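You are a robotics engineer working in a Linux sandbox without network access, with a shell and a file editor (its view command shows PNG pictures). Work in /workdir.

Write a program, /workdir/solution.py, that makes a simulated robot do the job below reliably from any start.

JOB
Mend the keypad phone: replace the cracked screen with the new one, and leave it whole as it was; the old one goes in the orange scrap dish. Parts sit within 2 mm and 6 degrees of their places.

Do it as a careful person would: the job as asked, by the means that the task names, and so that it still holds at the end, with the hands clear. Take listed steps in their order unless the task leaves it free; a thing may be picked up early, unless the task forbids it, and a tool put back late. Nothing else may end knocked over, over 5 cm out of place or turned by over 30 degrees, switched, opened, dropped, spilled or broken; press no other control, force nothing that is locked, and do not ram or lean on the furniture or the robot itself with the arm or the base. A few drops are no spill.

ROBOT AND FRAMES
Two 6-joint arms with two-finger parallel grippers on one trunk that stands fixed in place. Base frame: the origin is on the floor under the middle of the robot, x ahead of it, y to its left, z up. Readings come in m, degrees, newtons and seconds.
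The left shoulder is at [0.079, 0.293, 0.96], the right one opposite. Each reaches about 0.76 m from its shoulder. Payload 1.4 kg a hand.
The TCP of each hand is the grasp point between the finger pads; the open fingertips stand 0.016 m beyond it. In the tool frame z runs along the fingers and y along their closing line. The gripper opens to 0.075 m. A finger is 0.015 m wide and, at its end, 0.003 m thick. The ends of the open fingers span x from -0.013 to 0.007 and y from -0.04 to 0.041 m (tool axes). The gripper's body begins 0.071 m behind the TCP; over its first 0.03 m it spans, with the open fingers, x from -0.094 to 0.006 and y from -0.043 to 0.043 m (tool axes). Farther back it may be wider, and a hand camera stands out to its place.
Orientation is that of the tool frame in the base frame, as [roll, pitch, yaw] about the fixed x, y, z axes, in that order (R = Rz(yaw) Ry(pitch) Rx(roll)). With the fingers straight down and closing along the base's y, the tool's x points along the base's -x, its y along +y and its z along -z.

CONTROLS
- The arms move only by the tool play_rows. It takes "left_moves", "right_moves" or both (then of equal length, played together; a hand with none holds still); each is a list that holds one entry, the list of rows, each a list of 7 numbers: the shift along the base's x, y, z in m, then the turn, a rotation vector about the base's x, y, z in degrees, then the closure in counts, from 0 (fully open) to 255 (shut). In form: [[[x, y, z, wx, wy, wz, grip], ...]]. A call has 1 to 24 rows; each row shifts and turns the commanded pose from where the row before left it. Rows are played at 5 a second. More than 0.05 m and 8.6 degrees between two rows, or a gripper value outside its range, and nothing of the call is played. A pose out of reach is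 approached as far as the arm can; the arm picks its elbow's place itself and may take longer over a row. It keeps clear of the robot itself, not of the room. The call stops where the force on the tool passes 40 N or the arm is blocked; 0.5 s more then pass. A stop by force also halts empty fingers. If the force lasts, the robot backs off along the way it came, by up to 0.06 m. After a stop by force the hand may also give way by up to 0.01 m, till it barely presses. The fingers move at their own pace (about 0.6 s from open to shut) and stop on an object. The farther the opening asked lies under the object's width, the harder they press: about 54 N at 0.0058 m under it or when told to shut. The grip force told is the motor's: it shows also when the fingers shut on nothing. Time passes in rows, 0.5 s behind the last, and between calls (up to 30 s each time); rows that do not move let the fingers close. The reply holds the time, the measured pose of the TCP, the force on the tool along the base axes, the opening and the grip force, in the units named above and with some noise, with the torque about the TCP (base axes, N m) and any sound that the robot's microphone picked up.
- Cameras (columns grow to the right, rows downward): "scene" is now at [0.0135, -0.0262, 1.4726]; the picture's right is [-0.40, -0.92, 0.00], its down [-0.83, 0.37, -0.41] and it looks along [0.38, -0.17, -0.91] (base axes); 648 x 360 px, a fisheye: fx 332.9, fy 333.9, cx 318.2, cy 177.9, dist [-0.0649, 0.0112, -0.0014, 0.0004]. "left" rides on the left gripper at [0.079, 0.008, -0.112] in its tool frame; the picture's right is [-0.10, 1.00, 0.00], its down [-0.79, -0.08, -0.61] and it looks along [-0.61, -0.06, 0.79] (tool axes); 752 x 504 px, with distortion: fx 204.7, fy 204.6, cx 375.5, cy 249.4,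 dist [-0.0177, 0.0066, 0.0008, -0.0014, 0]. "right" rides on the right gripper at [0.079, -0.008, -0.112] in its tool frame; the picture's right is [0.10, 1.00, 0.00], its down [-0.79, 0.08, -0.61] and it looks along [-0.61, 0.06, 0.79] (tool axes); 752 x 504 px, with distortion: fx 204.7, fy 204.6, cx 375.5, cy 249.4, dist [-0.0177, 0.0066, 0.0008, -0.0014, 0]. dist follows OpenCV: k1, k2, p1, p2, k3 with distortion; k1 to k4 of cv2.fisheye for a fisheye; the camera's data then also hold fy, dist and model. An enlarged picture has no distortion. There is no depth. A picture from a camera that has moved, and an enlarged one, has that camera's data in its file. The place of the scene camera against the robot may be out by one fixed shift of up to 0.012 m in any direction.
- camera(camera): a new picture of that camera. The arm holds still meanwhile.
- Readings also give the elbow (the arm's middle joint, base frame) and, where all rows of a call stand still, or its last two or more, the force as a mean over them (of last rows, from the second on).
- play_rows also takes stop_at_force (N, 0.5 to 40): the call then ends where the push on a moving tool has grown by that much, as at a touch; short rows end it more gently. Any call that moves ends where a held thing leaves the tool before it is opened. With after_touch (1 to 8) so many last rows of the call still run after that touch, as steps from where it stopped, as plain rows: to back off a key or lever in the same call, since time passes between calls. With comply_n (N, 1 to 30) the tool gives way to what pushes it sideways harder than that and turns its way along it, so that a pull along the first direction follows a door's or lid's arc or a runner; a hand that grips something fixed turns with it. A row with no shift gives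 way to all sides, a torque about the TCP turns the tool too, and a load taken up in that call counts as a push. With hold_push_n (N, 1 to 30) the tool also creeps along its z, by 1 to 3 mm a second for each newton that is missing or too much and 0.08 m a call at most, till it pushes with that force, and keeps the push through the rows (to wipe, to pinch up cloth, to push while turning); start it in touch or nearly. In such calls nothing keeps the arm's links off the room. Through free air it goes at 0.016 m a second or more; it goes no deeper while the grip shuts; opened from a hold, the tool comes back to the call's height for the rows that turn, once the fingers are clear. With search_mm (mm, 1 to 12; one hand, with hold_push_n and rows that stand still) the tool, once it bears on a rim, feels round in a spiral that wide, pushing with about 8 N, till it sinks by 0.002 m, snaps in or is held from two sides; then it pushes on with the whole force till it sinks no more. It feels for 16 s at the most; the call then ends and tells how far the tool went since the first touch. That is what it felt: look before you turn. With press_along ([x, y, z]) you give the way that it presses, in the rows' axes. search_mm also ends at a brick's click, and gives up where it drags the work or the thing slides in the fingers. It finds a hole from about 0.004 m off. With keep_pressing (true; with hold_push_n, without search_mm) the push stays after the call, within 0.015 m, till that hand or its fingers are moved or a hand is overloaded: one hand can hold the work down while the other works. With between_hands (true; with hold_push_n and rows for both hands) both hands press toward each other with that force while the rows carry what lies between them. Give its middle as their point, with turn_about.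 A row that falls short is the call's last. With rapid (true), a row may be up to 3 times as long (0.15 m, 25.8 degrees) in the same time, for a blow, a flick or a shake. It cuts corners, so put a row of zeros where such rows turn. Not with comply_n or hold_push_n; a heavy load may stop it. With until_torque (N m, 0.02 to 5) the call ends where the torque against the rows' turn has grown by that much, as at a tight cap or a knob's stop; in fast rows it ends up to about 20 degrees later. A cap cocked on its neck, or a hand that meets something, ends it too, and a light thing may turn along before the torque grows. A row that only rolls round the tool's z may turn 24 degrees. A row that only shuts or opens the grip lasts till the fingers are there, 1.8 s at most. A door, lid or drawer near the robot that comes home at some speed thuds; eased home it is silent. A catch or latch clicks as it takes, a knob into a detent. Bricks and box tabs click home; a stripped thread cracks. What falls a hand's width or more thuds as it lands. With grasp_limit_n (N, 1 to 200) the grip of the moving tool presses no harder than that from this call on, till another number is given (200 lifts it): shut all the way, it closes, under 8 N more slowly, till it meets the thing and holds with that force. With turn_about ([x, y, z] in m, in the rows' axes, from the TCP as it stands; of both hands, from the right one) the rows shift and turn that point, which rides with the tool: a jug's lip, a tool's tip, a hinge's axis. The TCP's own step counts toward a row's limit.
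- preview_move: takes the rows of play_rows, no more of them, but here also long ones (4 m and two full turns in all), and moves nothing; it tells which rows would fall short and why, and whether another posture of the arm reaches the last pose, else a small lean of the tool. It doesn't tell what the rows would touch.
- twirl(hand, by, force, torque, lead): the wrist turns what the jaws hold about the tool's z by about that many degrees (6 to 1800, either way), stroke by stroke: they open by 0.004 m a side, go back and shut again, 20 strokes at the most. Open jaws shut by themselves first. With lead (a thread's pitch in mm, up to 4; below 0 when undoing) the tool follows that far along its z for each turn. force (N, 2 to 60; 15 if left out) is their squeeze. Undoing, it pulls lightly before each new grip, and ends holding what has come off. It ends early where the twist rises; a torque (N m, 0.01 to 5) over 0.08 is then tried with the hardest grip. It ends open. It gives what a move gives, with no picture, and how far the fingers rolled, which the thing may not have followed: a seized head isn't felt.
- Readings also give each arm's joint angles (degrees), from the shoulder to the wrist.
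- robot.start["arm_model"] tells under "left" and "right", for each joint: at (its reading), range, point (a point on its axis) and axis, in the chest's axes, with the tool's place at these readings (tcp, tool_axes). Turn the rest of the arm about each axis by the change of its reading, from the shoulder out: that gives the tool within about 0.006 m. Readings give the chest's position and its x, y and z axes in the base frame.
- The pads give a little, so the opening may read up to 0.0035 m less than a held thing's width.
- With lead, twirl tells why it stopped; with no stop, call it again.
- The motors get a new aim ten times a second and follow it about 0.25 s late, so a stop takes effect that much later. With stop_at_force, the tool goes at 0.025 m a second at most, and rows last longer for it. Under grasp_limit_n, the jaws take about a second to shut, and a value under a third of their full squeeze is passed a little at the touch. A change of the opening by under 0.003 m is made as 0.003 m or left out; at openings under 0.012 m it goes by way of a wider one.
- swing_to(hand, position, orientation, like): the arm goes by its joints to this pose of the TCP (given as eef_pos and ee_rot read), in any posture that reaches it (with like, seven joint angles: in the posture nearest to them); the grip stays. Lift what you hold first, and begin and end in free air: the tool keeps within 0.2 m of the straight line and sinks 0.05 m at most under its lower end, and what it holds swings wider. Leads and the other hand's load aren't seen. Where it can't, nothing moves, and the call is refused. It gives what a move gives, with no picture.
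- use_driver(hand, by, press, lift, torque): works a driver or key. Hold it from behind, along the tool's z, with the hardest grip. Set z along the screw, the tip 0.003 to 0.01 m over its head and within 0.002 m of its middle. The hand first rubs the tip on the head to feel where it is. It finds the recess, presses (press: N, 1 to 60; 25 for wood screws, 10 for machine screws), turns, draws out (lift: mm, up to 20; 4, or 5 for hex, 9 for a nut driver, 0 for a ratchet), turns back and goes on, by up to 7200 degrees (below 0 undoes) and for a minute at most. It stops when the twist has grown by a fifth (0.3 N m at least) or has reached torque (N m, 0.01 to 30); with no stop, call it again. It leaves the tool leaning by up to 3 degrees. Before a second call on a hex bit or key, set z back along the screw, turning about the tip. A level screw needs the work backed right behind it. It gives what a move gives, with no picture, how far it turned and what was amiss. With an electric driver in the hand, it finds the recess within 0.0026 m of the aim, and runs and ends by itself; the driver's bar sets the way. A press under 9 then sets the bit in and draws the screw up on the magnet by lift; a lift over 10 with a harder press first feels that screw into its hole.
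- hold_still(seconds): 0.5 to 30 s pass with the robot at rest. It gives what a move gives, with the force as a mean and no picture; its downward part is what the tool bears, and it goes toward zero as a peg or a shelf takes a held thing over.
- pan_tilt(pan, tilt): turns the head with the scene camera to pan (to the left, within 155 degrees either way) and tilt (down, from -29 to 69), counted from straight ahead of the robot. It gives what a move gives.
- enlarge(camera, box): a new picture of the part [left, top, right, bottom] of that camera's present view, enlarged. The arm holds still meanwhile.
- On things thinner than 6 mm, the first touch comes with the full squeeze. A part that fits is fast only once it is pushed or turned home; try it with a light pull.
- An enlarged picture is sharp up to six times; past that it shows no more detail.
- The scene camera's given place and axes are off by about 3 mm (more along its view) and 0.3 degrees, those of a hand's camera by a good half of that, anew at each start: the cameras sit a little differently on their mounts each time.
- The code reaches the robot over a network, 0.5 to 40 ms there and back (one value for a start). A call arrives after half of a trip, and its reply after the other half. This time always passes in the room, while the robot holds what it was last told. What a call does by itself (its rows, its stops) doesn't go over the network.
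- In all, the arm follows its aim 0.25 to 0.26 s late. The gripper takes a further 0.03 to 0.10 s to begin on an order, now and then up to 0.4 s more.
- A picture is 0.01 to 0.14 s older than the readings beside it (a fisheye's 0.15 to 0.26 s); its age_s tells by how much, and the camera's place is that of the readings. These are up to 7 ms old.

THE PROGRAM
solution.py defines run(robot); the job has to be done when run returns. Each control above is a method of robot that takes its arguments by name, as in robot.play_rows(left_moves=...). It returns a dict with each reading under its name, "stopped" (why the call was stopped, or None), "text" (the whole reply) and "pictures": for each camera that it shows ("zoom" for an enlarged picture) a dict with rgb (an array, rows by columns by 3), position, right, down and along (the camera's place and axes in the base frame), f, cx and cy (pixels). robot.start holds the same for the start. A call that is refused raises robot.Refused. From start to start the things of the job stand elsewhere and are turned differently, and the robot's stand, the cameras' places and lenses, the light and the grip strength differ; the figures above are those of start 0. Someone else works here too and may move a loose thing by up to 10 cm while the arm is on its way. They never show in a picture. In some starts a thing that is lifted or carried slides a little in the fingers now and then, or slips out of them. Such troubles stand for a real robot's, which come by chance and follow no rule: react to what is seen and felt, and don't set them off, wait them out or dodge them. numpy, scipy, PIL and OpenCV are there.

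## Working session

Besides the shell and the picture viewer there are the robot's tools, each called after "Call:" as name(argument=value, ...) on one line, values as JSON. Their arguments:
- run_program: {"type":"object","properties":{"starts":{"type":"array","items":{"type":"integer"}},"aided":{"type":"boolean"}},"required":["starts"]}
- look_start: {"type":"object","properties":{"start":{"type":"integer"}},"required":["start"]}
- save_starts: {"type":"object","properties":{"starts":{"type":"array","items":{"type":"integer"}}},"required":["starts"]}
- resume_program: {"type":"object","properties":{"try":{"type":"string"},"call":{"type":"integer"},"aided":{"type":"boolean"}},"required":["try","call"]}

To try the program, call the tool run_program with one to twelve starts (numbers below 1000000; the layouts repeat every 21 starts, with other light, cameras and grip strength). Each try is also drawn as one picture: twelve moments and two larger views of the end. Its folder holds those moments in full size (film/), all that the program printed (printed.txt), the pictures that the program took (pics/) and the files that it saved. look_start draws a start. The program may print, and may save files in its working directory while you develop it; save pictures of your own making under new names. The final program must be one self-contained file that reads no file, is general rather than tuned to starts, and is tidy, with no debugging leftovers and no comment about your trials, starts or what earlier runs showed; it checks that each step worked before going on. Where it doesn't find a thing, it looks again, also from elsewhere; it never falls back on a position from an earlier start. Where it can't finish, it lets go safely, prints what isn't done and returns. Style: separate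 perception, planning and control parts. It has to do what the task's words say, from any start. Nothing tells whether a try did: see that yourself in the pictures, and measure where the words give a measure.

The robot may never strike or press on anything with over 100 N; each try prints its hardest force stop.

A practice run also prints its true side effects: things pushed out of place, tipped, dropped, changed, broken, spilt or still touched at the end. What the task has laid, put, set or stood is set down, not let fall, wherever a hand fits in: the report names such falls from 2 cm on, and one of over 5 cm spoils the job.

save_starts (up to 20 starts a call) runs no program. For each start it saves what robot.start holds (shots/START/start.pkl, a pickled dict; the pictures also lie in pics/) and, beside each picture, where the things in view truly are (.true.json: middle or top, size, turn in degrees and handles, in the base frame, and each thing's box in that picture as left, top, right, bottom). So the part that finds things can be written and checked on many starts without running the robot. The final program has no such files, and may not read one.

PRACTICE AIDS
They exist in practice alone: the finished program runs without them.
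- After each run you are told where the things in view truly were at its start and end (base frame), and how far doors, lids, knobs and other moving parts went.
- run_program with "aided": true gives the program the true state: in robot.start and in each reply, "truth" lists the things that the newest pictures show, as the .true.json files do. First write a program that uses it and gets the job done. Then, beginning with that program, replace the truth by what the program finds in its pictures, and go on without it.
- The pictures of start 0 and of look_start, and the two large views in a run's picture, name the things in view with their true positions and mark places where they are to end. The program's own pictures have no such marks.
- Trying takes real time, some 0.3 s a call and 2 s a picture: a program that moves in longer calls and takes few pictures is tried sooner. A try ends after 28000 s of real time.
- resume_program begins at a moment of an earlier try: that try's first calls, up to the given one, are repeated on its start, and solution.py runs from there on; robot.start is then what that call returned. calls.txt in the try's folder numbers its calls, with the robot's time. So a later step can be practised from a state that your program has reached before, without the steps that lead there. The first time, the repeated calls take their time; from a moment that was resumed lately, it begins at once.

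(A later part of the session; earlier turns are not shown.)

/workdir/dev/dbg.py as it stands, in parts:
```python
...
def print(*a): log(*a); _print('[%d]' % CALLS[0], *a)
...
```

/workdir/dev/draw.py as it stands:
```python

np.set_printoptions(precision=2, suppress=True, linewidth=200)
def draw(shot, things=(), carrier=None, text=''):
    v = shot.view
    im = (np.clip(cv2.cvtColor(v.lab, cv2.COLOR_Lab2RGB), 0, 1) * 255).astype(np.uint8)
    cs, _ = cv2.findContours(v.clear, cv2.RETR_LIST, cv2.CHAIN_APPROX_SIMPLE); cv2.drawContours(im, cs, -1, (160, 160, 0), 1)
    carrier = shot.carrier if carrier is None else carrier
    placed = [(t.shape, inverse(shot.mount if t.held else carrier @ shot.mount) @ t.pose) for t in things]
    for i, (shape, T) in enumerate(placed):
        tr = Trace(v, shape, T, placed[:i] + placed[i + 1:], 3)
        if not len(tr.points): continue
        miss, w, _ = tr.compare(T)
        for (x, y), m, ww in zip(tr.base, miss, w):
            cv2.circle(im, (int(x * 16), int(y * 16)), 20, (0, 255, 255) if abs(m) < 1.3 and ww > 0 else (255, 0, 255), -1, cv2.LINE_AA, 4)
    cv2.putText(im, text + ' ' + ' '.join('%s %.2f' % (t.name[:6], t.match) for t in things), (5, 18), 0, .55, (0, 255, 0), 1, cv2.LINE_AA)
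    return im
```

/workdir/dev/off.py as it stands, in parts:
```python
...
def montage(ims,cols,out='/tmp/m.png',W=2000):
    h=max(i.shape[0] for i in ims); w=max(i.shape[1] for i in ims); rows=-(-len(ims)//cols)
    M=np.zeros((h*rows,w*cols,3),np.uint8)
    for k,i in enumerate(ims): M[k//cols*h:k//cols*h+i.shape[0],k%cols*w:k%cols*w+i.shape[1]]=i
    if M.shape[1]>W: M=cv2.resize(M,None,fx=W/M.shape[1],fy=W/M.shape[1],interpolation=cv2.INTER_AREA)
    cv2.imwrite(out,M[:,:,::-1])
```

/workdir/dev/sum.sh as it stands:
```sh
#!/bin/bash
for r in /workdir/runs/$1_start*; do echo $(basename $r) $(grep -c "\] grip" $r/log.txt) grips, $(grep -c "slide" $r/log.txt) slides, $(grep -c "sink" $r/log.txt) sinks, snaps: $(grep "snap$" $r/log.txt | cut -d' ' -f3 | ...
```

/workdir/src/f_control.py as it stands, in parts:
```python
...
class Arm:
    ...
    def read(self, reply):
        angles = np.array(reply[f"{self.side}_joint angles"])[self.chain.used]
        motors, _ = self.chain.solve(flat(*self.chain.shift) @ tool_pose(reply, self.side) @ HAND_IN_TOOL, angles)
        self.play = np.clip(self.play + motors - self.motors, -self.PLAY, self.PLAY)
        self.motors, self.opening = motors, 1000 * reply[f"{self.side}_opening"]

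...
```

Call:
run_program(starts=[116,117,118,119,120,121,122,123,124,125,126,127])

```text
start 116: the program ran to its end; ended at 387 s after 249 calls; force stops 0; side effects: none; picture: runs/069_start116/film.png
truly, at the start (base frame, m): new screen middle [0.537, 0.162, 0.766], turned -79.0 degrees; keypad middle [0.488, 0.05, 0.786], turned -90.0 degrees; front cover middle [0.515, 0.05, 0.784], turned -90.0 degrees; cracked screen middle [0.542, 0.05, 0.783], turned -90.0 degrees; orange scrap dish top [0.494, -0.161, 0.754], turned -83.0 degrees; screen rest middle [0.474, 0.184, 0.757], turned -79.0 degrees; scrap dish middle [0.494, -0.161, 0.76], turned -83.0 degrees; kitchen scale tare button middle [0.634, 0.115, 0.769], slid to -0.0 (shut 0.0, open 0.002); kitchen scale middle [0.72, 0.17, 0.759], turned -90.0 degrees
truly, at the end (base frame, m): new screen middle [0.542, 0.05, 0.783], turned -90.0 degrees; keypad middle [0.488, 0.05, 0.786], turned -90.0 degrees; screen frame middle [0.515, 0.05, 0.783], turned -90.0 degrees; front cover middle [0.515, 0.05, 0.784], turned -90.0 degrees; cracked screen middle [0.496, -0.161, 0.756], turned -68.0 degrees; orange scrap dish top [0.494, -0.161, 0.754], turned -83.0 degrees; scrap dish middle [0.494, -0.161, 0.76], turned -83.0 degrees; screen rest middle [0.474, 0.184, 0.757], turned -79.0 degrees
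truly, parts that move: kitchen scale tare button slides from 0 (shut) to 2 (open) mm: -0 at the start, -0 to -0 on the way, -0 at the end; tweezer leg turns from 0 (shut) to 3 (open) degrees: -0 at the start, -0 to -0 on the way, -0 at the end
[249] The phone is mended.

start 117: the program ran to its end; ended at 297 s after 200 calls; force stops 0; side effects: none; picture: runs/069_start117/film.png
truly, at the start (base frame, m): new screen middle [0.426, 0.209, 0.766], turned -99.0 degrees; keypad middle [0.388, 0.1, 0.786], turned -90.0 degrees; front cover middle [0.415, 0.1, 0.784], turned -90.0 degrees; cracked screen middle [0.442, 0.1, 0.783], turned -90.0 degrees; orange scrap dish top [0.34, -0.03, 0.754], turned -91.0 degrees; scrap dish middle [0.34, -0.03, 0.76], turned -91.0 degrees; screen rest middle [0.375, 0.252, 0.757], turned -99.0 degrees; kitchen scale tare button middle [0.534, 0.165, 0.769], slid to -0.0 (shut 0.0, open 0.002); kitchen scale middle [0.62, 0.22, 0.759], turned -90.0 degrees
truly, at the end (base frame, m): new screen middle [0.442, 0.1, 0.783], turned -90.0 degrees; keypad middle [0.388, 0.1, 0.786], turned -90.0 degrees; screen frame middle [0.415, 0.1, 0.783], turned -90.0 degrees; front cover middle [0.415, 0.1, 0.784], turned -90.0 degrees; cracked screen middle [0.349, -0.03, 0.756], turned -106.0 degrees; orange scrap dish top [0.34, -0.03, 0.754], turned -91.0 degrees; screen rest middle [0.375, 0.252, 0.757], turned -99.0 degrees; scrap dish middle [0.34, -0.03, 0.76], turned -91.0 degrees; kitchen scale tare button middle [0.534, 0.165, 0.769], slid to -0.0 (shut 0.0, open 0.002)
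truly, parts that move: kitchen scale tare button slides from 0 (shut) to 2 (open) mm: -0 at the start, -0 to -0 on the way, -0 at the end; tweezer leg turns from 0 (shut) to 3 (open) degrees: -0 at the start, -0 to -0 on the way, -0 at the end
[200] The phone is mended.

start 118: the program ran to its end; ended at 314 s after 202 calls; force stops 0; side effects: none; picture: runs/069_start118/film.png
truly, at the start (base frame, m): new screen middle [0.534, 0.181, 0.766], turned -91.0 degrees; keypad middle [0.488, 0.1, 0.786], turned -90.0 degrees; front cover middle [0.515, 0.1, 0.784], turned -90.0 degrees; cracked screen middle [0.542, 0.1, 0.783], turned -90.0 degrees; orange scrap dish top [0.517, -0.034, 0.754], turned -76.0 degrees; screen rest middle [0.477, 0.216, 0.757], turned -91.0 degrees; scrap dish middle [0.517, -0.034, 0.76], turned -76.0 degrees; kitchen scale tare button middle [0.634, 0.165, 0.769], slid to -0.0 (shut 0.0, open 0.002)
truly, at the end (base frame, m): new screen middle [0.542, 0.1, 0.783], turned -90.0 degrees; keypad middle [0.488, 0.1, 0.786], turned -90.0 degrees; screen frame middle [0.515, 0.1, 0.783], turned -90.0 degrees; front cover middle [0.515, 0.1, 0.784], turned -90.0 degrees; cracked screen middle [0.518, -0.034, 0.756], turned -151.0 degrees; orange scrap dish top [0.518, -0.034, 0.754], turned -76.0 degrees; screen rest middle [0.477, 0.216, 0.757], turned -91.0 degrees
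truly, parts that move: kitchen scale tare button slides from 0 (shut) to 2 (open) mm: -0 at the start, -0 to -0 on the way, -0 at the end; tweezer leg turns from 0 (shut) to 3 (open) degrees: -0 at the start, -0 to -0 on the way, -0 at the end
[202] The phone is mended.

start 119: the program ran to its end; ended at 315 s after 207 calls; force stops 0; side effects: none; picture: runs/069_start119/film.png
truly, at the start (base frame, m): new screen middle [0.507, 0.153, 0.766], turned -88.0 degrees; keypad middle [0.438, 0.05, 0.786], turned -90.0 degrees; front cover middle [0.465, 0.05, 0.784], turned -90.0 degrees; cracked screen middle [0.492, 0.05, 0.783], turned -90.0 degrees; orange scrap dish top [0.402, -0.087, 0.754], turned -97.0 degrees; scrap dish middle [0.402, -0.087, 0.76], turned -97.0 degrees; screen rest middle [0.448, 0.184, 0.757], turned -88.0 degrees; kitchen scale tare button middle [0.584, 0.115, 0.769], slid to -0.0 (shut 0.0, open 0.002); kitchen scale middle [0.67, 0.17, 0.759], turned -90.0 degrees
truly, at the end (base frame, m): new screen middle [0.492, 0.05, 0.783], turned -90.0 degrees; keypad middle [0.438, 0.05, 0.786], turned -90.0 degrees; screen frame middle [0.465, 0.05, 0.783], turned -90.0 degrees; front cover middle [0.465, 0.05, 0.784], turned -90.0 degrees; cracked screen middle [0.401, -0.086, 0.756], turned -113.0 degrees; orange scrap dish top [0.402, -0.088, 0.754], turned -97.0 degrees; screen rest middle [0.448, 0.184, 0.757], turned -88.0 degrees; scrap dish middle [0.402, -0.088, 0.76], turned -97.0 degrees
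truly, parts that move: kitchen scale tare button slides from 0 (shut) to 2 (open) mm: -0 at the start, -0 to -0 on the way, -0 at the end; tweezer leg turns from 0 (shut) to 3 (open) degrees: -0 at the start, -0 to -0 on the way, -0 at the end
[207] The phone is mended.

start 120: the program ran to its end; ended at 358 s after 228 calls; force stops 0; side effects: none; picture: runs/069_start120/film.png
truly, at the start (base frame, m): new screen middle [0.493, 0.119, 0.766], turned -95.0 degrees; keypad middle [0.438, 0.0, 0.786], turned -90.0 degrees; front cover middle [0.465, 0.0, 0.784], turned -90.0 degrees; cracked screen middle [0.492, 0.0, 0.783], turned -90.0 degrees; orange scrap dish top [0.458, -0.178, 0.754], turned -81.0 degrees; screen rest middle [0.438, 0.158, 0.757], turned -95.0 degrees; scrap dish middle [0.458, -0.178, 0.76], turned -81.0 degrees; kitchen scale tare button middle [0.584, 0.065, 0.769], slid to -0.0 (shut 0.0, open 0.002); kitchen scale middle [0.67, 0.12, 0.759], turned -90.0 degrees
truly, at the end (base frame, m): new screen middle [0.492, 0.0, 0.783], turned -90.0 degrees; keypad middle [0.438, 0.0, 0.786], turned -90.0 degrees; screen frame middle [0.465, 0.0, 0.783], turned -90.0 degrees; front cover middle [0.465, 0.0, 0.784], turned -90.0 degrees; cracked screen middle [0.458, -0.179, 0.756], turned -66.0 degrees; orange scrap dish top [0.458, -0.178, 0.754], turned -81.0 degrees; scrap dish middle [0.458, -0.178, 0.76], turned -81.0 degrees; screen rest middle [0.438, 0.158, 0.757], turned -95.0 degrees
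truly, parts that move: kitchen scale tare button slides from 0 (shut) to 2 (open) mm: -0 at the start, -0 to -0 on the way, -0 at the end; tweezer leg turns from 0 (shut) to 3 (open) degrees: -0 at the start, -0 to -0 on the way, -0 at the end
[228] The phone is mended.

start 121: the program ran to its end; ended at 404 s after 278 calls; force stops 0; side effects: none; picture: runs/069_start121/film.png
truly, at the start (base frame, m): new screen middle [0.544, 0.16, 0.766], turned -95.0 degrees; keypad middle [0.488, 0.05, 0.786], turned -90.0 degrees; front cover middle [0.515, 0.05, 0.784], turned -90.0 degrees; cracked screen middle [0.542, 0.05, 0.783], turned -90.0 degrees; orange scrap dish top [0.46, -0.089, 0.754], turned -55.0 degrees; screen rest middle [0.489, 0.199, 0.757], turned -95.0 degrees; scrap dish middle [0.46, -0.089, 0.76], turned -55.0 degrees; kitchen scale tare button middle [0.634, 0.115, 0.769], slid to -0.0 (shut 0.0, open 0.002)
truly, at the end (base frame, m): new screen middle [0.542, 0.05, 0.783], turned -90.0 degrees; keypad middle [0.488, 0.05, 0.786], turned -90.0 degrees; screen frame middle [0.515, 0.05, 0.783], turned -90.0 degrees; front cover middle [0.515, 0.05, 0.784], turned -90.0 degrees; cracked screen middle [0.46, -0.09, 0.756], turned -130.0 degrees; orange scrap dish top [0.46, -0.089, 0.754], turned -55.0 degrees; screen rest middle [0.489, 0.199, 0.757], turned -95.0 degrees; scrap dish middle [0.46, -0.089, 0.76], turned -55.0 degrees
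truly, parts that move: kitchen scale tare button slides from 0 (shut) to 2 (open) mm: -0 at the start, -0 to -0 on the way, -0 at the end; tweezer leg turns from 0 (shut) to 3 (open) degrees: -0 at the start, -0 to -0 on the way, -0 at the end
[278] The phone is mended.

start 122: the program ran to its end; ended at 370 s after 238 calls; force stops 0; side effects: none; picture: runs/069_start122/film.png
truly, at the start (base frame, m): new screen middle [0.488, 0.124, 0.766], turned -84.0 degrees; keypad middle [0.438, 0.0, 0.786], turned -90.0 degrees; front cover middle [0.465, 0.0, 0.784], turned -90.0 degrees; cracked screen middle [0.492, 0.0, 0.783], turned -90.0 degrees; orange scrap dish top [0.449, -0.219, 0.754], turned -72.0 degrees; screen rest middle [0.427, 0.152, 0.757], turned -84.0 degrees; scrap dish middle [0.449, -0.219, 0.76], turned -72.0 degrees; kitchen scale tare button middle [0.584, 0.065, 0.769], slid to -0.0 (shut 0.0, open 0.002); kitchen scale middle [0.67, 0.12, 0.759], turned -90.0 degrees
truly, at the end (base frame, m): new screen middle [0.492, 0.0, 0.783], turned -90.0 degrees; keypad middle [0.438, 0.0, 0.786], turned -90.0 degrees; screen frame middle [0.465, 0.0, 0.783], turned -90.0 degrees; front cover middle [0.465, 0.0, 0.784], turned -90.0 degrees; cracked screen middle [0.449, -0.222, 0.756], turned -72.0 degrees; orange scrap dish top [0.449, -0.219, 0.754], turned -72.0 degrees; scrap dish middle [0.449, -0.219, 0.76], turned -72.0 degrees; screen rest middle [0.427, 0.152, 0.757], turned -84.0 degrees
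truly, parts that move: kitchen scale tare button slides from 0 (shut) to 2 (open) mm: -0 at the start, -0 to -0 on the way, -0 at the end; tweezer leg turns from 0 (shut) to 3 (open) degrees: -0 at the start, -0 to -0 on the way, -0 at the end
[238] The phone is mended.

start 123: the program ran to its end; ended at 360 s after 228 calls; force stops 0; side effects: none; picture: runs/069_start123/film.png
truly, at the start (base frame, m): new screen middle [0.55, 0.228, 0.766], turned -83.0 degrees; keypad middle [0.488, 0.1, 0.786], turned -90.0 degrees; front cover middle [0.515, 0.1, 0.784], turned -90.0 degrees; cracked screen middle [0.542, 0.1, 0.783], turned -90.0 degrees; orange scrap dish top [0.56, -0.055, 0.754], turned -85.0 degrees; screen rest middle [0.488, 0.254, 0.757], turned -83.0 degrees; scrap dish middle [0.56, -0.055, 0.76], turned -85.0 degrees; kitchen scale tare button middle [0.634, 0.165, 0.769], slid to -0.0 (shut 0.0, open 0.002)
truly, at the end (base frame, m): new screen middle [0.542, 0.1, 0.783], turned -90.0 degrees; keypad middle [0.488, 0.1, 0.786], turned -90.0 degrees; screen frame middle [0.515, 0.1, 0.783], turned -90.0 degrees; front cover middle [0.515, 0.1, 0.784], turned -90.0 degrees; cracked screen middle [0.56, -0.057, 0.756], turned -69.0 degrees; orange scrap dish top [0.56, -0.055, 0.754], turned -85.0 degrees; screen rest middle [0.488, 0.254, 0.757], turned -83.0 degrees
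truly, parts that move: kitchen scale tare button slides from 0 (shut) to 2 (open) mm: -0 at the start, -0 to -0 on the way, -0 at the end; tweezer leg turns from 0 (shut) to 3 (open) degrees: -0 at the start, -0 to -0 on the way, -0 at the end
[228] The phone is mended.

start 124: the program ran to its end; ended at 425 s after 264 calls; force stops 0; side effects: none; picture: runs/069_start124/film.png
truly, at the start (base frame, m): new screen middle [0.435, 0.05, 0.766], turned -93.0 degrees; keypad middle [0.388, -0.05, 0.786], turned -90.0 degrees; front cover middle [0.415, -0.05, 0.784], turned -90.0 degrees; cracked screen middle [0.442, -0.05, 0.783], turned -90.0 degrees; orange scrap dish top [0.435, -0.234, 0.754], turned -71.0 degrees; screen rest middle [0.379, 0.087, 0.757], turned -93.0 degrees; scrap dish middle [0.435, -0.234, 0.76], turned -71.0 degrees; kitchen scale tare button middle [0.534, 0.015, 0.769], slid to -0.0 (shut 0.0, open 0.002); kitchen scale middle [0.62, 0.07, 0.759], turned -90.0 degrees; precision screwdriver middle [0.641, -0.367, 0.758], turned -57.0 degrees
truly, at the end (base frame, m): new screen middle [0.442, -0.05, 0.783], turned -90.0 degrees; keypad middle [0.388, -0.05, 0.786], turned -90.0 degrees; screen frame middle [0.415, -0.05, 0.783], turned -90.0 degrees; front cover middle [0.415, -0.05, 0.784], turned -90.0 degrees; cracked screen middle [0.435, -0.234, 0.756], turned -87.0 degrees; orange scrap dish top [0.435, -0.234, 0.754], turned -71.0 degrees; scrap dish middle [0.435, -0.234, 0.76], turned -71.0 degrees; screen rest middle [0.379, 0.087, 0.757], turned -93.0 degrees
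truly, parts that move: kitchen scale tare button slides from 0 (shut) to 2 (open) mm: -0 at the start, -0 to -0 on the way, -0 at the end; tweezer leg turns from 0 (shut) to 3 (open) degrees: -0 at the start, -0 to -0 on the way, -0 at the end
[195] Trouble: the cover is not where it was expected.
[264] The phone is mended.

start 125: the program ran to its end; ended at 370 s after 243 calls; force stops 0; side effects: none; picture: runs/069_start125/film.png
truly, at the start (base frame, m): new screen middle [0.442, 0.085, 0.766], turned -96.0 degrees; keypad middle [0.388, 0.0, 0.786], turned -90.0 degrees; front cover middle [0.415, 0.0, 0.784], turned -90.0 degrees; cracked screen middle [0.442, 0.0, 0.783], turned -90.0 degrees; orange scrap dish top [0.431, -0.174, 0.754], turned -99.0 degrees; scrap dish middle [0.431, -0.174, 0.76], turned -99.0 degrees; screen rest middle [0.387, 0.124, 0.757], turned -96.0 degrees; kitchen scale tare button middle [0.534, 0.065, 0.769], slid to -0.0 (shut 0.0, open 0.002); kitchen scale middle [0.62, 0.12, 0.759], turned -90.0 degrees; precision screwdriver middle [0.641, -0.317, 0.758], turned -57.0 degrees
truly, at the end (base frame, m): new screen middle [0.442, 0.0, 0.783], turned -90.0 degrees; keypad middle [0.388, 0.0, 0.786], turned -90.0 degrees; screen frame middle [0.415, 0.0, 0.783], turned -90.0 degrees; front cover middle [0.415, 0.0, 0.784], turned -90.0 degrees; cracked screen middle [0.43, -0.174, 0.756], turned -85.0 degrees; orange scrap dish top [0.43, -0.172, 0.754], turned -100.0 degrees; scrap dish middle [0.43, -0.172, 0.76], turned -100.0 degrees; screen rest middle [0.387, 0.124, 0.757], turned -96.0 degrees
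truly, parts that move: kitchen scale tare button slides from 0 (shut) to 2 (open) mm: -0 at the start, -0 to -0 on the way, -0 at the end; tweezer leg turns from 0 (shut) to 3 (open) degrees: -0 at the start, -0 to -0 on the way, -0 at the end
[243] The phone is mended.

start 126: the program ran to its end; ended at 347 s after 232 calls; force stops 0; side effects: none; picture: runs/069_start126/film.png
truly, at the start (base frame, m): new screen middle [0.539, 0.177, 0.766], turned -92.0 degrees; keypad middle [0.488, 0.1, 0.786], turned -90.0 degrees; front cover middle [0.515, 0.1, 0.784], turned -90.0 degrees; cracked screen middle [0.542, 0.1, 0.783], turned -90.0 degrees; orange scrap dish top [0.515, -0.026, 0.754], turned -92.0 degrees; screen rest middle [0.483, 0.213, 0.757], turned -92.0 degrees; scrap dish middle [0.515, -0.026, 0.76], turned -92.0 degrees; kitchen scale tare button middle [0.634, 0.165, 0.769], slid to -0.0 (shut 0.0, open 0.002)
truly, at the end (base frame, m): new screen middle [0.542, 0.1, 0.783], turned -90.0 degrees; keypad middle [0.488, 0.1, 0.786], turned -90.0 degrees; screen frame middle [0.515, 0.1, 0.783], turned -90.0 degrees; front cover middle [0.515, 0.1, 0.784], turned -90.0 degrees; cracked screen middle [0.514, -0.024, 0.756], turned -108.0 degrees; orange scrap dish top [0.515, -0.026, 0.754], turned -92.0 degrees; screen rest middle [0.483, 0.213, 0.757], turned -92.0 degrees
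truly, parts that move: kitchen scale tare button slides from 0 (shut) to 2 (open) mm: -0 at the start, -0 to -0 on the way, -0 at the end; tweezer leg turns from 0 (shut) to 3 (open) degrees: -0 at the start, -0 to -0 on the way, -0 at the end
[232] The phone is mended.

start 127: the program ran to its end; ended at 347 s after 228 calls; force stops 0; side effects: none; picture: runs/069_start127/film.png
truly, at the start (base frame, m): new screen middle [0.445, 0.225, 0.766], turned -76.0 degrees; keypad middle [0.388, 0.1, 0.786], turned -90.0 degrees; front cover middle [0.415, 0.1, 0.784], turned -90.0 degrees; cracked screen middle [0.442, 0.1, 0.783], turned -90.0 degrees; orange scrap dish top [0.376, 0.002, 0.754], turned -88.0 degrees; screen rest middle [0.38, 0.244, 0.757], turned -76.0 degrees; scrap dish middle [0.376, 0.002, 0.76], turned -88.0 degrees; kitchen scale tare button middle [0.534, 0.165, 0.769], slid to -0.0 (shut 0.0, open 0.002); kitchen scale middle [0.62, 0.22, 0.759], turned -90.0 degrees
truly, at the end (base frame, m): new screen middle [0.442, 0.1, 0.783], turned -90.0 degrees; keypad middle [0.388, 0.1, 0.786], turned -90.0 degrees; screen frame middle [0.415, 0.1, 0.783], turned -90.0 degrees; front cover middle [0.415, 0.1, 0.784], turned -90.0 degrees; cracked screen middle [0.377, 0.003, 0.756], turned -163.0 degrees; orange scrap dish top [0.376, 0.002, 0.754], turned -88.0 degrees; screen rest middle [0.38, 0.244, 0.757], turned -76.0 degrees; scrap dish middle [0.376, 0.002, 0.76], turned -88.0 degrees; kitchen scale tare button middle [0.534, 0.165, 0.769], slid to -0.0 (shut 0.0, open 0.002)
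truly, parts that move: kitchen scale tare button slides from 0 (shut) to 2 (open) mm: -0 at the start, -0 to -0 on the way, -0 at the end; tweezer leg turns from 0 (shut) to 3 (open) degrees: -0 at the start, -0 to -0 on the way, -0 at the end
[116] Trouble: stopped in row 5 (left hand): the held thing left the tool; the commanded pose is now the measured one.
[228] The phone is mended.
```

```bash
cd /workdir; dev/sum.sh 069; sed -n '/put in the new/,/press the frame/p' runs/069_start127/log.txt | grep -v "end \(left\|right\)" | cut -c1-150; echo; grep "grip\|==" runs/069_start121/log.txt | cut -c1-100; grep "touch" runs/069_start117/log.txt
```

```text
069_start116 8 grips, 2 slides, 2 sinks, snaps: 14 17 presses 2 [249] cpu 26.15
069_start117 6 grips, 1 slides, 2 sinks, snaps: 14 14 presses 2 [200] cpu 17.61
069_start118 6 grips, 2 slides, 2 sinks, snaps: 14 20 presses 2 [202] cpu 19.26
069_start119 6 grips, 1 slides, 2 sinks, snaps: 14 20 presses 2 [207] cpu 22.58
069_start120 7 grips, 1 slides, 2 sinks, snaps: 17 17 presses 2 [228] cpu 22.54
069_start121 13 grips, 2 slides, 2 sinks, snaps: 14 17 presses 2 [278] cpu 26.07
069_start122 8 grips, 1 slides, 2 sinks, snaps: 14 14 presses 2 [238] cpu 29.1
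069_start123 7 grips, 1 slides, 2 sinks, snaps: 14 17 presses 2 [228] cpu 29.16
069_start124 8 grips, 1 slides, 2 sinks, snaps: 17 14 presses 2 [264] cpu 44.93
069_start125 7 grips, 1 slides, 4 sinks, snaps: 14 20 presses 2 [243] cpu 23.32
069_start126 7 grips, 3 slides, 2 sinks, snaps: 14 17 presses 2 [232] cpu 21.54
069_start127 7 grips, 1 slides, 2 sinks, snaps: 14 20 presses 2 [228] cpu 27.76
[100] == put in the new screen None
[112] grip new screen 33.1 1.95 2.24 0.97
[116] Trouble: stopped in row 5 (left hand): the held thing left the tool; the commanded pose is now the measured one.
[123] sides [[0, 0], [557, 557], [3, 503], [503, 503]]
[123] found new screen 0.81 [33.01 87.49  3.95 13.31  1.51 10.84] [44. 34.  4.] 14
[123] == put in the new screen None
[134] grip new screen 33.1 1.65 1.88 0.97
[141]   seen [-0.4   0.12 -1.04  0.05 -0.06 -0.22] [-4.48  1.66 -6.69] 0.93
[145] slide 2
[146]   seen [-0.31 -0.3  -0.18  0.92 -5.03 -0.24] [-4.34  1.58 -6.99] 0.88
[151] seated new screen 0.98 [-0.3  -0.15  0.15  0.01 -0.04 -0.08]
[151] == press the frame back on None

[0] == find the things 0.0
[6] == check the hand's camera None
[17] == take off the cover None
[31] grip cover 47.1 -0.34 0.33 0.98
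[41] grip cover 46.8 0.97 0.59 0.98
[51] grip cover 46.8 1.02 2.08 0.97
[60] grip cover 46.8 1.81 1.98 0.97
[74] == take off the frame None
[86] grip frame 42.6 3.81 3.91 0.97
[94] grip frame 42.6 3.19 2.87 0.97
[111] == put the cracked screen in the dish None
[121] grip cracked screen 33.0 1.72 1.58 0.74
[136] == put in the new screen None
[150] grip new screen 33.0 0.99 1.35 0.79
[157] grip new screen 33.0 3.55 3.63 0.77
[166] grip new screen 33.0 3.07 3.04 0.76
[174] grip new screen 33.0 2.21 2.09 0.77
[195] == press the frame back on None
[207] grip frame 42.6 1.48 2.1 0.88
[234] == press the cover back on None
[246] grip cover 46.8 2.87 3.11 0.94
[275] == see the keypad in its place None
[39] touch cover [ 1.87  1.4   2.26  0.31 -0.18 -0.29]
[68] touch frame [-1.72  0.08 -2.15  0.04  0.62 -0.17]
[91] touch cracked screen [ 0.03  0.43  0.16  0.16  0.24 -0.03]
```

Call:
run_program(starts=[128,129,130,131,132,133,134,135,136,137,138,139])

```text
start 128: the program ran to its end; ended at 369 s after 253 calls; force stops 0; side effects: none; picture: runs/070_start128/film.png
truly, at the start (base frame, m): new screen middle [0.446, 0.132, 0.766], turned -86.0 degrees; keypad middle [0.388, 0.0, 0.786], turned -90.0 degrees; front cover middle [0.415, 0.0, 0.784], turned -90.0 degrees; cracked screen middle [0.442, 0.0, 0.783], turned -90.0 degrees; orange scrap dish top [0.334, -0.184, 0.754], turned -124.0 degrees; scrap dish middle [0.334, -0.184, 0.76], turned -124.0 degrees; screen rest middle [0.386, 0.162, 0.757], turned -86.0 degrees; kitchen scale tare button middle [0.534, 0.065, 0.769], slid to -0.0 (shut 0.0, open 0.002); kitchen scale middle [0.62, 0.12, 0.759], turned -90.0 degrees; precision screwdriver middle [0.641, -0.317, 0.758], turned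 -57.0 degrees
truly, at the end (base frame, m): new screen middle [0.442, 0.0, 0.783], turned -90.0 degrees; keypad middle [0.388, 0.0, 0.786], turned -90.0 degrees; screen frame middle [0.415, 0.0, 0.783], turned -90.0 degrees; front cover middle [0.415, 0.0, 0.784], turned -90.0 degrees; cracked screen middle [0.335, -0.184, 0.756], turned -140.0 degrees; orange scrap dish top [0.334, -0.185, 0.754], turned -124.0 degrees; scrap dish middle [0.334, -0.185, 0.76], turned -124.0 degrees; screen rest middle [0.386, 0.162, 0.757], turned -86.0 degrees
truly, parts that move: kitchen scale tare button slides from 0 (shut) to 2 (open) mm: -0 at the start, -0 to -0 on the way, -0 at the end; tweezer leg turns from 0 (shut) to 3 (open) degrees: -0 at the start, -0 to -0 on the way, -0 at the end
[253] The phone is mended.

start 129: the program ran to its end; ended at 311 s after 206 calls; force stops 0; side effects: none; picture: runs/070_start129/film.png
truly, at the start (base frame, m): new screen middle [0.504, 0.27, 0.766], turned -89.0 degrees; keypad middle [0.438, 0.15, 0.786], turned -90.0 degrees; front cover middle [0.465, 0.15, 0.784], turned -90.0 degrees; cracked screen middle [0.492, 0.15, 0.783], turned -90.0 degrees; orange scrap dish top [0.458, 0.046, 0.754], turned -86.0 degrees; screen rest middle [0.445, 0.303, 0.757], turned -89.0 degrees; scrap dish middle [0.458, 0.046, 0.76], turned -86.0 degrees; kitchen scale tare button middle [0.584, 0.215, 0.769], slid to -0.0 (shut 0.0, open 0.002); kitchen scale middle [0.67, 0.27, 0.759], turned -90.0 degrees
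truly, at the end (base frame, m): new screen middle [0.492, 0.15, 0.783], turned -90.0 degrees; keypad middle [0.438, 0.15, 0.786], turned -90.0 degrees; screen frame middle [0.465, 0.15, 0.783], turned -90.0 degrees; front cover middle [0.465, 0.15, 0.784], turned -90.0 degrees; cracked screen middle [0.459, 0.046, 0.756], turned -101.0 degrees; orange scrap dish top [0.458, 0.046, 0.754], turned -86.0 degrees; screen rest middle [0.445, 0.303, 0.757], turned -89.0 degrees; kitchen scale tare button middle [0.584, 0.215, 0.769], slid to -0.0 (shut 0.0, open 0.002)
truly, parts that move: kitchen scale tare button slides from 0 (shut) to 2 (open) mm: -0 at the start, -0 to -0 on the way, -0 at the end; tweezer leg turns from 0 (shut) to 3 (open) degrees: -0 at the start, -0 to -0 on the way, -0 at the end
[206] The phone is mended.

start 130: the program ran to its end; ended at 358 s after 240 calls; force stops 0; side effects: none; picture: runs/070_start130/film.png
truly, at the start (base frame, m): new screen middle [0.55, 0.28, 0.766], turned -89.0 degrees; keypad middle [0.488, 0.15, 0.786], turned -90.0 degrees; front cover middle [0.515, 0.15, 0.784], turned -90.0 degrees; cracked screen middle [0.542, 0.15, 0.783], turned -90.0 degrees; orange scrap dish top [0.544, 0.027, 0.754], turned -61.0 degrees; screen rest middle [0.491, 0.313, 0.757], turned -89.0 degrees; scrap dish middle [0.544, 0.027, 0.76], turned -61.0 degrees; kitchen scale tare button middle [0.634, 0.215, 0.769], slid to -0.0 (shut 0.0, open 0.002)
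truly, at the end (base frame, m): new screen middle [0.542, 0.15, 0.783], turned -90.0 degrees; keypad middle [0.488, 0.15, 0.786], turned -90.0 degrees; screen frame middle [0.515, 0.15, 0.783], turned -90.0 degrees; front cover middle [0.515, 0.15, 0.784], turned -90.0 degrees; cracked screen middle [0.545, 0.027, 0.756], turned -137.0 degrees; orange scrap dish top [0.544, 0.027, 0.754], turned -61.0 degrees; screen rest middle [0.491, 0.313, 0.757], turned -89.0 degrees
truly, parts that move: kitchen scale tare button slides from 0 (shut) to 2 (open) mm: -0 at the start, -0 to -0 on the way, -0 at the end
[120] Trouble: stopped in row 12 (left hand): the held thing left the tool; the commanded pose is now the measured one.
[240] The phone is mended.

start 131: the program ran to its end; ended at 387 s after 258 calls; force stops 0; side effects: none; picture: runs/070_start131/film.png
truly, at the start (base frame, m): new screen middle [0.521, 0.183, 0.766], turned -91.0 degrees; keypad middle [0.488, 0.05, 0.786], turned -90.0 degrees; front cover middle [0.515, 0.05, 0.784], turned -90.0 degrees; cracked screen middle [0.542, 0.05, 0.783], turned -90.0 degrees; orange scrap dish top [0.466, -0.103, 0.754], turned -69.0 degrees; scrap dish middle [0.466, -0.103, 0.76], turned -69.0 degrees; screen rest middle [0.464, 0.218, 0.757], turned -91.0 degrees; kitchen scale tare button middle [0.634, 0.115, 0.769], slid to -0.0 (shut 0.0, open 0.002)
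truly, at the end (base frame, m): new screen middle [0.542, 0.05, 0.783], turned -90.0 degrees; keypad middle [0.488, 0.05, 0.786], turned -90.0 degrees; screen frame middle [0.515, 0.05, 0.783], turned -90.0 degrees; front cover middle [0.515, 0.05, 0.784], turned -90.0 degrees; cracked screen middle [0.468, -0.105, 0.756], turned -143.0 degrees; orange scrap dish top [0.467, -0.103, 0.754], turned -69.0 degrees; screen rest middle [0.464, 0.218, 0.757], turned -91.0 degrees; scrap dish middle [0.467, -0.103, 0.76], turned -69.0 degrees
truly, parts that move: kitchen scale tare button slides from 0 (shut) to 2 (open) mm: -0 at the start, -0 to -0 on the way, -0 at the end; tweezer leg turns from 0 (shut) to 3 (open) degrees: -0 at the start, -0 to -0 on the way, -0 at the end
[145] Trouble: the new screen did not go into its place.
[258] The phone is mended.

start 132: the program ran to its end; ended at 305 s after 211 calls; force stops 0; side effects: none; picture: runs/070_start132/film.png
truly, at the start (base frame, m): new screen middle [0.524, 0.233, 0.766], turned -95.0 degrees; keypad middle [0.488, 0.15, 0.786], turned -90.0 degrees; front cover middle [0.515, 0.15, 0.784], turned -90.0 degrees; cracked screen middle [0.542, 0.15, 0.783], turned -90.0 degrees; orange scrap dish top [0.496, -0.05, 0.754], turned -54.0 degrees; screen rest middle [0.469, 0.272, 0.757], turned -95.0 degrees; scrap dish middle [0.496, -0.05, 0.76], turned -54.0 degrees; kitchen scale tare button middle [0.634, 0.215, 0.769], slid to -0.0 (shut 0.0, open 0.002)
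truly, at the end (base frame, m): new screen middle [0.542, 0.15, 0.783], turned -90.0 degrees; keypad middle [0.488, 0.15, 0.786], turned -90.0 degrees; screen frame middle [0.515, 0.15, 0.783], turned -90.0 degrees; front cover middle [0.515, 0.15, 0.784], turned -90.0 degrees; cracked screen middle [0.497, -0.052, 0.756], turned -129.0 degrees; orange scrap dish top [0.496, -0.051, 0.754], turned -54.0 degrees; screen rest middle [0.469, 0.272, 0.757], turned -95.0 degrees; scrap dish middle [0.496, -0.051, 0.76], turned -54.0 degrees
truly, parts that move: kitchen scale tare button slides from 0 (shut) to 2 (open) mm: -0 at the start, -0 to -0 on the way, -0 at the end; tweezer leg turns from 0 (shut) to 3 (open) degrees: -0 at the start, -0 to -0 on the way, -0 at the end
[166] Trouble: the cover is not where it was expected.
[211] The phone is mended.

start 133: the program ran to its end; ended at 373 s after 247 calls; force stops 0; side effects: none; picture: runs/070_start133/film.png
truly, at the start (base frame, m): new screen middle [0.576, 0.24, 0.766], turned -103.0 degrees; keypad middle [0.538, 0.15, 0.786], turned -90.0 degrees; front cover middle [0.565, 0.15, 0.784], turned -90.0 degrees; cracked screen middle [0.592, 0.15, 0.783], turned -90.0 degrees; orange scrap dish top [0.467, 0.035, 0.754], turned -87.0 degrees; scrap dish middle [0.467, 0.035, 0.76], turned -87.0 degrees; screen rest middle [0.527, 0.286, 0.757], turned -103.0 degrees; kitchen scale tare button middle [0.684, 0.215, 0.769], slid to -0.0 (shut 0.0, open 0.002)
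truly, at the end (base frame, m): new screen middle [0.592, 0.15, 0.783], turned -90.0 degrees; keypad middle [0.539, 0.15, 0.786], turned -90.0 degrees; screen frame middle [0.565, 0.15, 0.783], turned -90.0 degrees; front cover middle [0.565, 0.15, 0.784], turned -90.0 degrees; cracked screen middle [0.465, 0.037, 0.756], turned -102.0 degrees; orange scrap dish top [0.467, 0.035, 0.754], turned -87.0 degrees; screen rest middle [0.527, 0.286, 0.757], turned -103.0 degrees
truly, parts that move: kitchen scale tare button slides from 0 (shut) to 2 (open) mm: -0 at the start, -0 to -0 on the way, -0 at the end; tweezer leg turns from 0 (shut) to 3 (open) degrees: -0 at the start, -0 to -0 on the way, -0 at the end
[143] Trouble: the new screen did not go into its place.
[247] The phone is mended.

start 134: the program ran to its end; ended at 346 s after 233 calls; force stops 0; side effects: none; picture: runs/070_start134/film.png
truly, at the start (base frame, m): new screen middle [0.439, 0.196, 0.766], turned -99.0 degrees; keypad middle [0.388, 0.1, 0.786], turned -90.0 degrees; front cover middle [0.415, 0.1, 0.784], turned -90.0 degrees; cracked screen middle [0.442, 0.1, 0.783], turned -90.0 degrees; orange scrap dish top [0.34, -0.001, 0.754], turned -105.0 degrees; screen rest middle [0.387, 0.239, 0.757], turned -99.0 degrees; scrap dish middle [0.34, -0.001, 0.76], turned -105.0 degrees; kitchen scale tare button middle [0.534, 0.165, 0.769], slid to -0.0 (shut 0.0, open 0.002); kitchen scale middle [0.62, 0.22, 0.759], turned -90.0 degrees
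truly, at the end (base frame, m): new screen middle [0.442, 0.1, 0.783], turned -90.0 degrees; keypad middle [0.388, 0.1, 0.786], turned -90.0 degrees; screen frame middle [0.415, 0.1, 0.783], turned -90.0 degrees; front cover middle [0.415, 0.1, 0.784], turned -90.0 degrees; cracked screen middle [0.34, -0.001, 0.756], turned -120.0 degrees; orange scrap dish top [0.34, -0.001, 0.754], turned -105.0 degrees; screen rest middle [0.387, 0.239, 0.757], turned -99.0 degrees; kitchen scale tare button middle [0.534, 0.165, 0.769], slid to -0.0 (shut 0.0, open 0.002); scrap dish middle [0.34, -0.001, 0.76], turned -105.0 degrees
truly, parts that move: kitchen scale tare button slides from 0 (shut) to 2 (open) mm: -0 at the start, -0 to -0 on the way, -0 at the end; tweezer leg turns from 0 (shut) to 3 (open) degrees: -0 at the start, -0 to -0 on the way, -0 at the end
[233] The phone is mended.

start 135: the program ran to its end; ended at 374 s after 240 calls; force stops 0; side effects: none; picture: runs/070_start135/film.png
truly, at the start (base frame, m): new screen middle [0.553, 0.159, 0.766], turned -92.0 degrees; keypad middle [0.488, 0.05, 0.786], turned -90.0 degrees; front cover middle [0.515, 0.05, 0.784], turned -90.0 degrees; cracked screen middle [0.542, 0.05, 0.783], turned -90.0 degrees; orange scrap dish top [0.559, -0.085, 0.754], turned -87.0 degrees; screen rest middle [0.496, 0.194, 0.757], turned -92.0 degrees; scrap dish middle [0.559, -0.085, 0.76], turned -87.0 degrees; kitchen scale tare button middle [0.634, 0.115, 0.769], slid to -0.0 (shut 0.0, open 0.002); kitchen scale middle [0.72, 0.17, 0.759], turned -90.0 degrees
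truly, at the end (base frame, m): new screen middle [0.542, 0.05, 0.783], turned -90.0 degrees; keypad middle [0.488, 0.05, 0.786], turned -90.0 degrees; screen frame middle [0.515, 0.05, 0.783], turned -90.0 degrees; front cover middle [0.515, 0.05, 0.784], turned -90.0 degrees; cracked screen middle [0.561, -0.085, 0.756], turned -72.0 degrees; orange scrap dish top [0.56, -0.085, 0.754], turned -87.0 degrees; screen rest middle [0.496, 0.194, 0.757], turned -92.0 degrees
truly, parts that move: kitchen scale tare button slides from 0 (shut) to 2 (open) mm: -0 at the start, -0 to -0 on the way, -0 at the end; tweezer leg turns from 0 (shut) to 3 (open) degrees: -0 at the start, -0 to -0 on the way, -0 at the end
[240] The phone is mended.

start 136: the program ran to its end; ended at 355 s after 231 calls; force stops 0; side effects: none; picture: runs/070_start136/film.png
truly, at the start (base frame, m): new screen middle [0.481, 0.078, 0.766], turned -99.0 degrees; keypad middle [0.438, 0.0, 0.786], turned -90.0 degrees; front cover middle [0.465, 0.0, 0.784], turned -90.0 degrees; cracked screen middle [0.492, 0.0, 0.783], turned -90.0 degrees; orange scrap dish top [0.502, -0.107, 0.754], turned -118.0 degrees; screen rest middle [0.429, 0.12, 0.757], turned -99.0 degrees; scrap dish middle [0.502, -0.107, 0.76], turned -118.0 degrees; kitchen scale tare button middle [0.584, 0.065, 0.769], slid to -0.0 (shut 0.0, open 0.002); kitchen scale middle [0.67, 0.12, 0.759], turned -90.0 degrees
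truly, at the end (base frame, m): new screen middle [0.492, 0.0, 0.783], turned -90.0 degrees; keypad middle [0.438, 0.0, 0.786], turned -90.0 degrees; screen frame middle [0.465, 0.0, 0.783], turned -90.0 degrees; front cover middle [0.465, 0.0, 0.784], turned -90.0 degrees; cracked screen middle [0.502, -0.108, 0.756], turned -43.0 degrees; orange scrap dish top [0.502, -0.107, 0.754], turned -118.0 degrees; screen rest middle [0.429, 0.12, 0.757], turned -99.0 degrees; scrap dish middle [0.502, -0.107, 0.76], turned -118.0 degrees
truly, parts that move: kitchen scale tare button slides from 0 (shut) to 2 (open) mm: -0 at the start, -0 to -0 on the way, -0 at the end; tweezer leg turns from 0 (shut) to 3 (open) degrees: -0 at the start, -0 to -0 on the way, -0 at the end
[231] The phone is mended.

start 137: the program ran to its end; ended at 391 s after 254 calls; force stops 0; side effects: none; picture: runs/070_start137/film.png
truly, at the start (base frame, m): new screen middle [0.537, 0.162, 0.766], turned -79.0 degrees; keypad middle [0.488, 0.05, 0.786], turned -90.0 degrees; front cover middle [0.515, 0.05, 0.784], turned -90.0 degrees; cracked screen middle [0.542, 0.05, 0.783], turned -90.0 degrees; orange scrap dish top [0.494, -0.161, 0.754], turned -83.0 degrees; screen rest middle [0.474, 0.183, 0.757], turned -79.0 degrees; scrap dish middle [0.494, -0.161, 0.76], turned -83.0 degrees; kitchen scale tare button middle [0.634, 0.115, 0.769], slid to -0.0 (shut 0.0, open 0.002); kitchen scale middle [0.72, 0.17, 0.759], turned -90.0 degrees
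truly, at the end (base frame, m): new screen middle [0.542, 0.05, 0.783], turned -90.0 degrees; keypad middle [0.488, 0.05, 0.786], turned -90.0 degrees; screen frame middle [0.515, 0.05, 0.783], turned -90.0 degrees; front cover middle [0.515, 0.05, 0.784], turned -90.0 degrees; cracked screen middle [0.497, -0.161, 0.756], turned -68.0 degrees; orange scrap dish top [0.494, -0.161, 0.754], turned -83.0 degrees; scrap dish middle [0.494, -0.161, 0.76], turned -83.0 degrees; screen rest middle [0.474, 0.183, 0.757], turned -79.0 degrees
truly, parts that move: kitchen scale tare button slides from 0 (shut) to 2 (open) mm: -0 at the start, -0 to -0 on the way, -0 at the end; tweezer leg turns from 0 (shut) to 3 (open) degrees: -0 at the start, -0 to -0 on the way, -0 at the end
[146] Trouble: the new screen is not where it was expected.
[254] The phone is mended.

start 138: the program ran to its end; ended at 314 s after 210 calls; force stops 0; side effects: none; picture: runs/070_start138/film.png
truly, at the start (base frame, m): new screen middle [0.427, 0.209, 0.766], turned -99.0 degrees; keypad middle [0.388, 0.1, 0.786], turned -90.0 degrees; screen frame middle [0.415, 0.1, 0.783], turned -90.0 degrees; front cover middle [0.415, 0.1, 0.784], turned -90.0 degrees; cracked screen middle [0.442, 0.1, 0.783], turned -90.0 degrees; orange scrap dish top [0.34, -0.03, 0.754], turned -91.0 degrees; screen rest middle [0.375, 0.252, 0.757], turned -99.0 degrees; scrap dish middle [0.34, -0.03, 0.76], turned -91.0 degrees; kitchen scale tare button middle [0.534, 0.165, 0.769], slid to -0.0 (shut 0.0, open 0.002); kitchen scale middle [0.62, 0.22, 0.759], turned -90.0 degrees
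truly, at the end (base frame, m): new screen middle [0.442, 0.1, 0.783], turned -90.0 degrees; keypad middle [0.389, 0.1, 0.786], turned -90.0 degrees; screen frame middle [0.415, 0.1, 0.783], turned -90.0 degrees; front cover middle [0.415, 0.1, 0.784], turned -90.0 degrees; cracked screen middle [0.339, -0.029, 0.756], turned -106.0 degrees; orange scrap dish top [0.34, -0.03, 0.754], turned -91.0 degrees; screen rest middle [0.375, 0.252, 0.757], turned -99.0 degrees; scrap dish middle [0.34, -0.03, 0.76], turned -91.0 degrees; kitchen scale tare button middle [0.534, 0.165, 0.769], slid to -0.0 (shut 0.0, open 0.002)
truly, parts that move: kitchen scale tare button slides from 0 (shut) to 2 (open) mm: -0 at the start, -0 to -0 on the way, -0 at the end; tweezer leg turns from 0 (shut) to 3 (open) degrees: -0 at the start, -0 to -0 on the way, -0 at the end
[210] The phone is mended.

start 139: the program ran to its end; ended at 310 s after 206 calls; force stops 0; side effects: none; picture: runs/070_start139/film.png
truly, at the start (base frame, m): new screen middle [0.534, 0.181, 0.766], turned -91.0 degrees; keypad middle [0.488, 0.1, 0.786], turned -90.0 degrees; front cover middle [0.515, 0.1, 0.784], turned -90.0 degrees; cracked screen middle [0.542, 0.1, 0.783], turned -90.0 degrees; orange scrap dish top [0.517, -0.034, 0.754], turned -76.0 degrees; screen rest middle [0.477, 0.216, 0.757], turned -91.0 degrees; scrap dish middle [0.517, -0.034, 0.76], turned -76.0 degrees; kitchen scale tare button middle [0.634, 0.165, 0.769], slid to -0.0 (shut 0.0, open 0.002)
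truly, at the end (base frame, m): new screen middle [0.542, 0.1, 0.783], turned -90.0 degrees; keypad middle [0.488, 0.1, 0.786], turned -90.0 degrees; screen frame middle [0.515, 0.1, 0.783], turned -90.0 degrees; front cover middle [0.515, 0.1, 0.784], turned -90.0 degrees; cracked screen middle [0.52, -0.035, 0.756], turned -151.0 degrees; orange scrap dish top [0.518, -0.034, 0.754], turned -76.0 degrees; screen rest middle [0.477, 0.216, 0.757], turned -91.0 degrees
truly, parts that move: kitchen scale tare button slides from 0 (shut) to 2 (open) mm: -0 at the start, -0 to -0 on the way, -0 at the end; tweezer leg turns from 0 (shut) to 3 (open) degrees: -0 at the start, -0 to -0 on the way, -0 at the end
[206] The phone is mended.
```

```bash
cd /workdir; for s in 131 133; do sed -n '/put in the new/,/press the frame/p' runs/070_start$s/log.txt | grep -v "end \(left\|right\)" | cut -c1-130; echo; done; grep -h found runs/070_start13[027]/log.txt
```

```text
[107] == put in the new screen None
[121] grip new screen 33.0 0.47 1.86 0.79
[128] grip new screen 33.0 2.81 2.71 0.78
[135]   seen [-0.25  0.25  0.97  0.23  0.55 -0.13] [ -2.14   2.97 -29.92] 0.75
[139] slide 2
[140]   seen [-0.91 -0.28  0.23  0.75 -0.6   0.23] [ -1.09   2.43 -34.  ] 0.88
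[145] seated new screen 0.82 [ 0.01 -1.3   0.81 -2.48 -0.4   0.66]
[145] Trouble: the new screen did not go into its place.
[146] == put in the new screen 221.5
[156] grip new screen 33.0 1.99 2.85 0.73
[162]   seen [ 0.18  0.37  0.52  0.29  0.35 -0.21] [ -1.49   2.32 -30.49] 0.77
[166] slide 2
[167]   seen [ 1.08 -0.31 -0.05  0.45 -2.53  0.29] [ -0.96   2.71 -33.06] 0.76
[168] slide 3
[169]   seen [-0.65 -0.27  0.06  0.29 -1.07  0.01] [ -0.9    2.68 -34.35] 0.94
[174] seated new screen 0.72 [-0.6  -0.21  0.26 -0.12 -0.44  0.06]
[174] == press the frame back on None

[96] == put in the new screen None
[107] grip new screen 33.3 1.41 2.24 0.84
[114]   seen [ 3.1   0.54  0.62 -0.01  3.18 -1.08] [ -2.96   1.24 -30.29] 0.7
[116]   seen [-0.54  0.22 -1.04  0.12  1.24  0.01] [ -3.31   1.45 -30.19] 0.7
[120] slide 2
[121]   seen [ 1.36 -0.29 -0.08  1.07 -3.83  0.24] [ -2.63   1.25 -31.26] 0.77
[122] slide 3
[123]   seen [ 1.03 -0.3  -0.07  0.93 -3.72  0.07] [ -2.68   1.27 -31.67] 0.78
[124] slide 4
[125]   seen [ 0.36 -0.3  -0.03  0.93 -3.6   0.06] [ -2.71   1.27 -31.67] 0.78
[129]   seen [-1.07 -3.73 -1.47 -0.12  0.18 -0.42] [ -3.2    1.47 -31.75] 0.74
[131]   seen [ 0.61 -0.29 -0.34 -0.27 -0.08 -0.02] [ -3.16   1.49 -31.61] 0.69
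[135] slide 2
[136]   seen [ 0.64 -0.32 -0.17  1.16 -4.01  0.18] [ -2.81   1.29 -32.6 ] 0.74
[137] slide 3
[138]   seen [-0.02 -0.32 -0.11  0.81 -3.71 -0.01] [ -2.78   1.28 -32.61] 0.74
[143] seated new screen 0.64 [-7.04 -0.85  4.96  0.36 -1.44  0.44]
[143] Trouble: the new screen did not go into its place.
[144] == put in the new screen 219.2
[156] grip new screen 32.9 2.77 4.08 0.7
[162]   seen [ 0.7  -0.31 -0.15  0.24  0.07 -0.33] [  0.52   3.12 -30.22] 0.83
[166] slide 2
[167]   seen [ 0.68 -0.3  -0.06  0.86 -2.54  0.15] [  1.04   2.95 -32.57] 0.81
[168] slide 3
[169]   seen [-0.48 -0.31 -0.02  0.3  -0.81 -0.01] [  0.86   2.87 -34.21] 0.88
[174] seated new screen 0.75 [-0.71 -0.23  0.23 -0.06 -0.46  0.01]
[174] == press the frame back on None

[127] found new screen 0.95 [24.6   1.49 33.13  0.3   0.18  0.04] [44. 34.  4.] 14
[173] found cover 0.97 [ 43.94 -84.65   1.82  -1.04   0.34   0.01] [112.   47.6   8.3] 13
[153] found new screen 0.91 [27.12 91.13 11.12 22.31  2.06 13.04] [44. 34.  4.] 14
```

```bash
cd /workdir; python3 - <<'EOF'
exec(open('dev/off.py').read())
fs=['runs/070_start131/v%03d.jpg'%n for n in (140,144,145)]+['runs/070_start133/v%03d.jpg'%n for n in (138,142,143)]
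import os
print([os.path.exists(f) for f in fs])
montage([np.array(Image.open(f)) for f in fs],3)
EOF
```

```text
[True, True, True, True, True, True]
```

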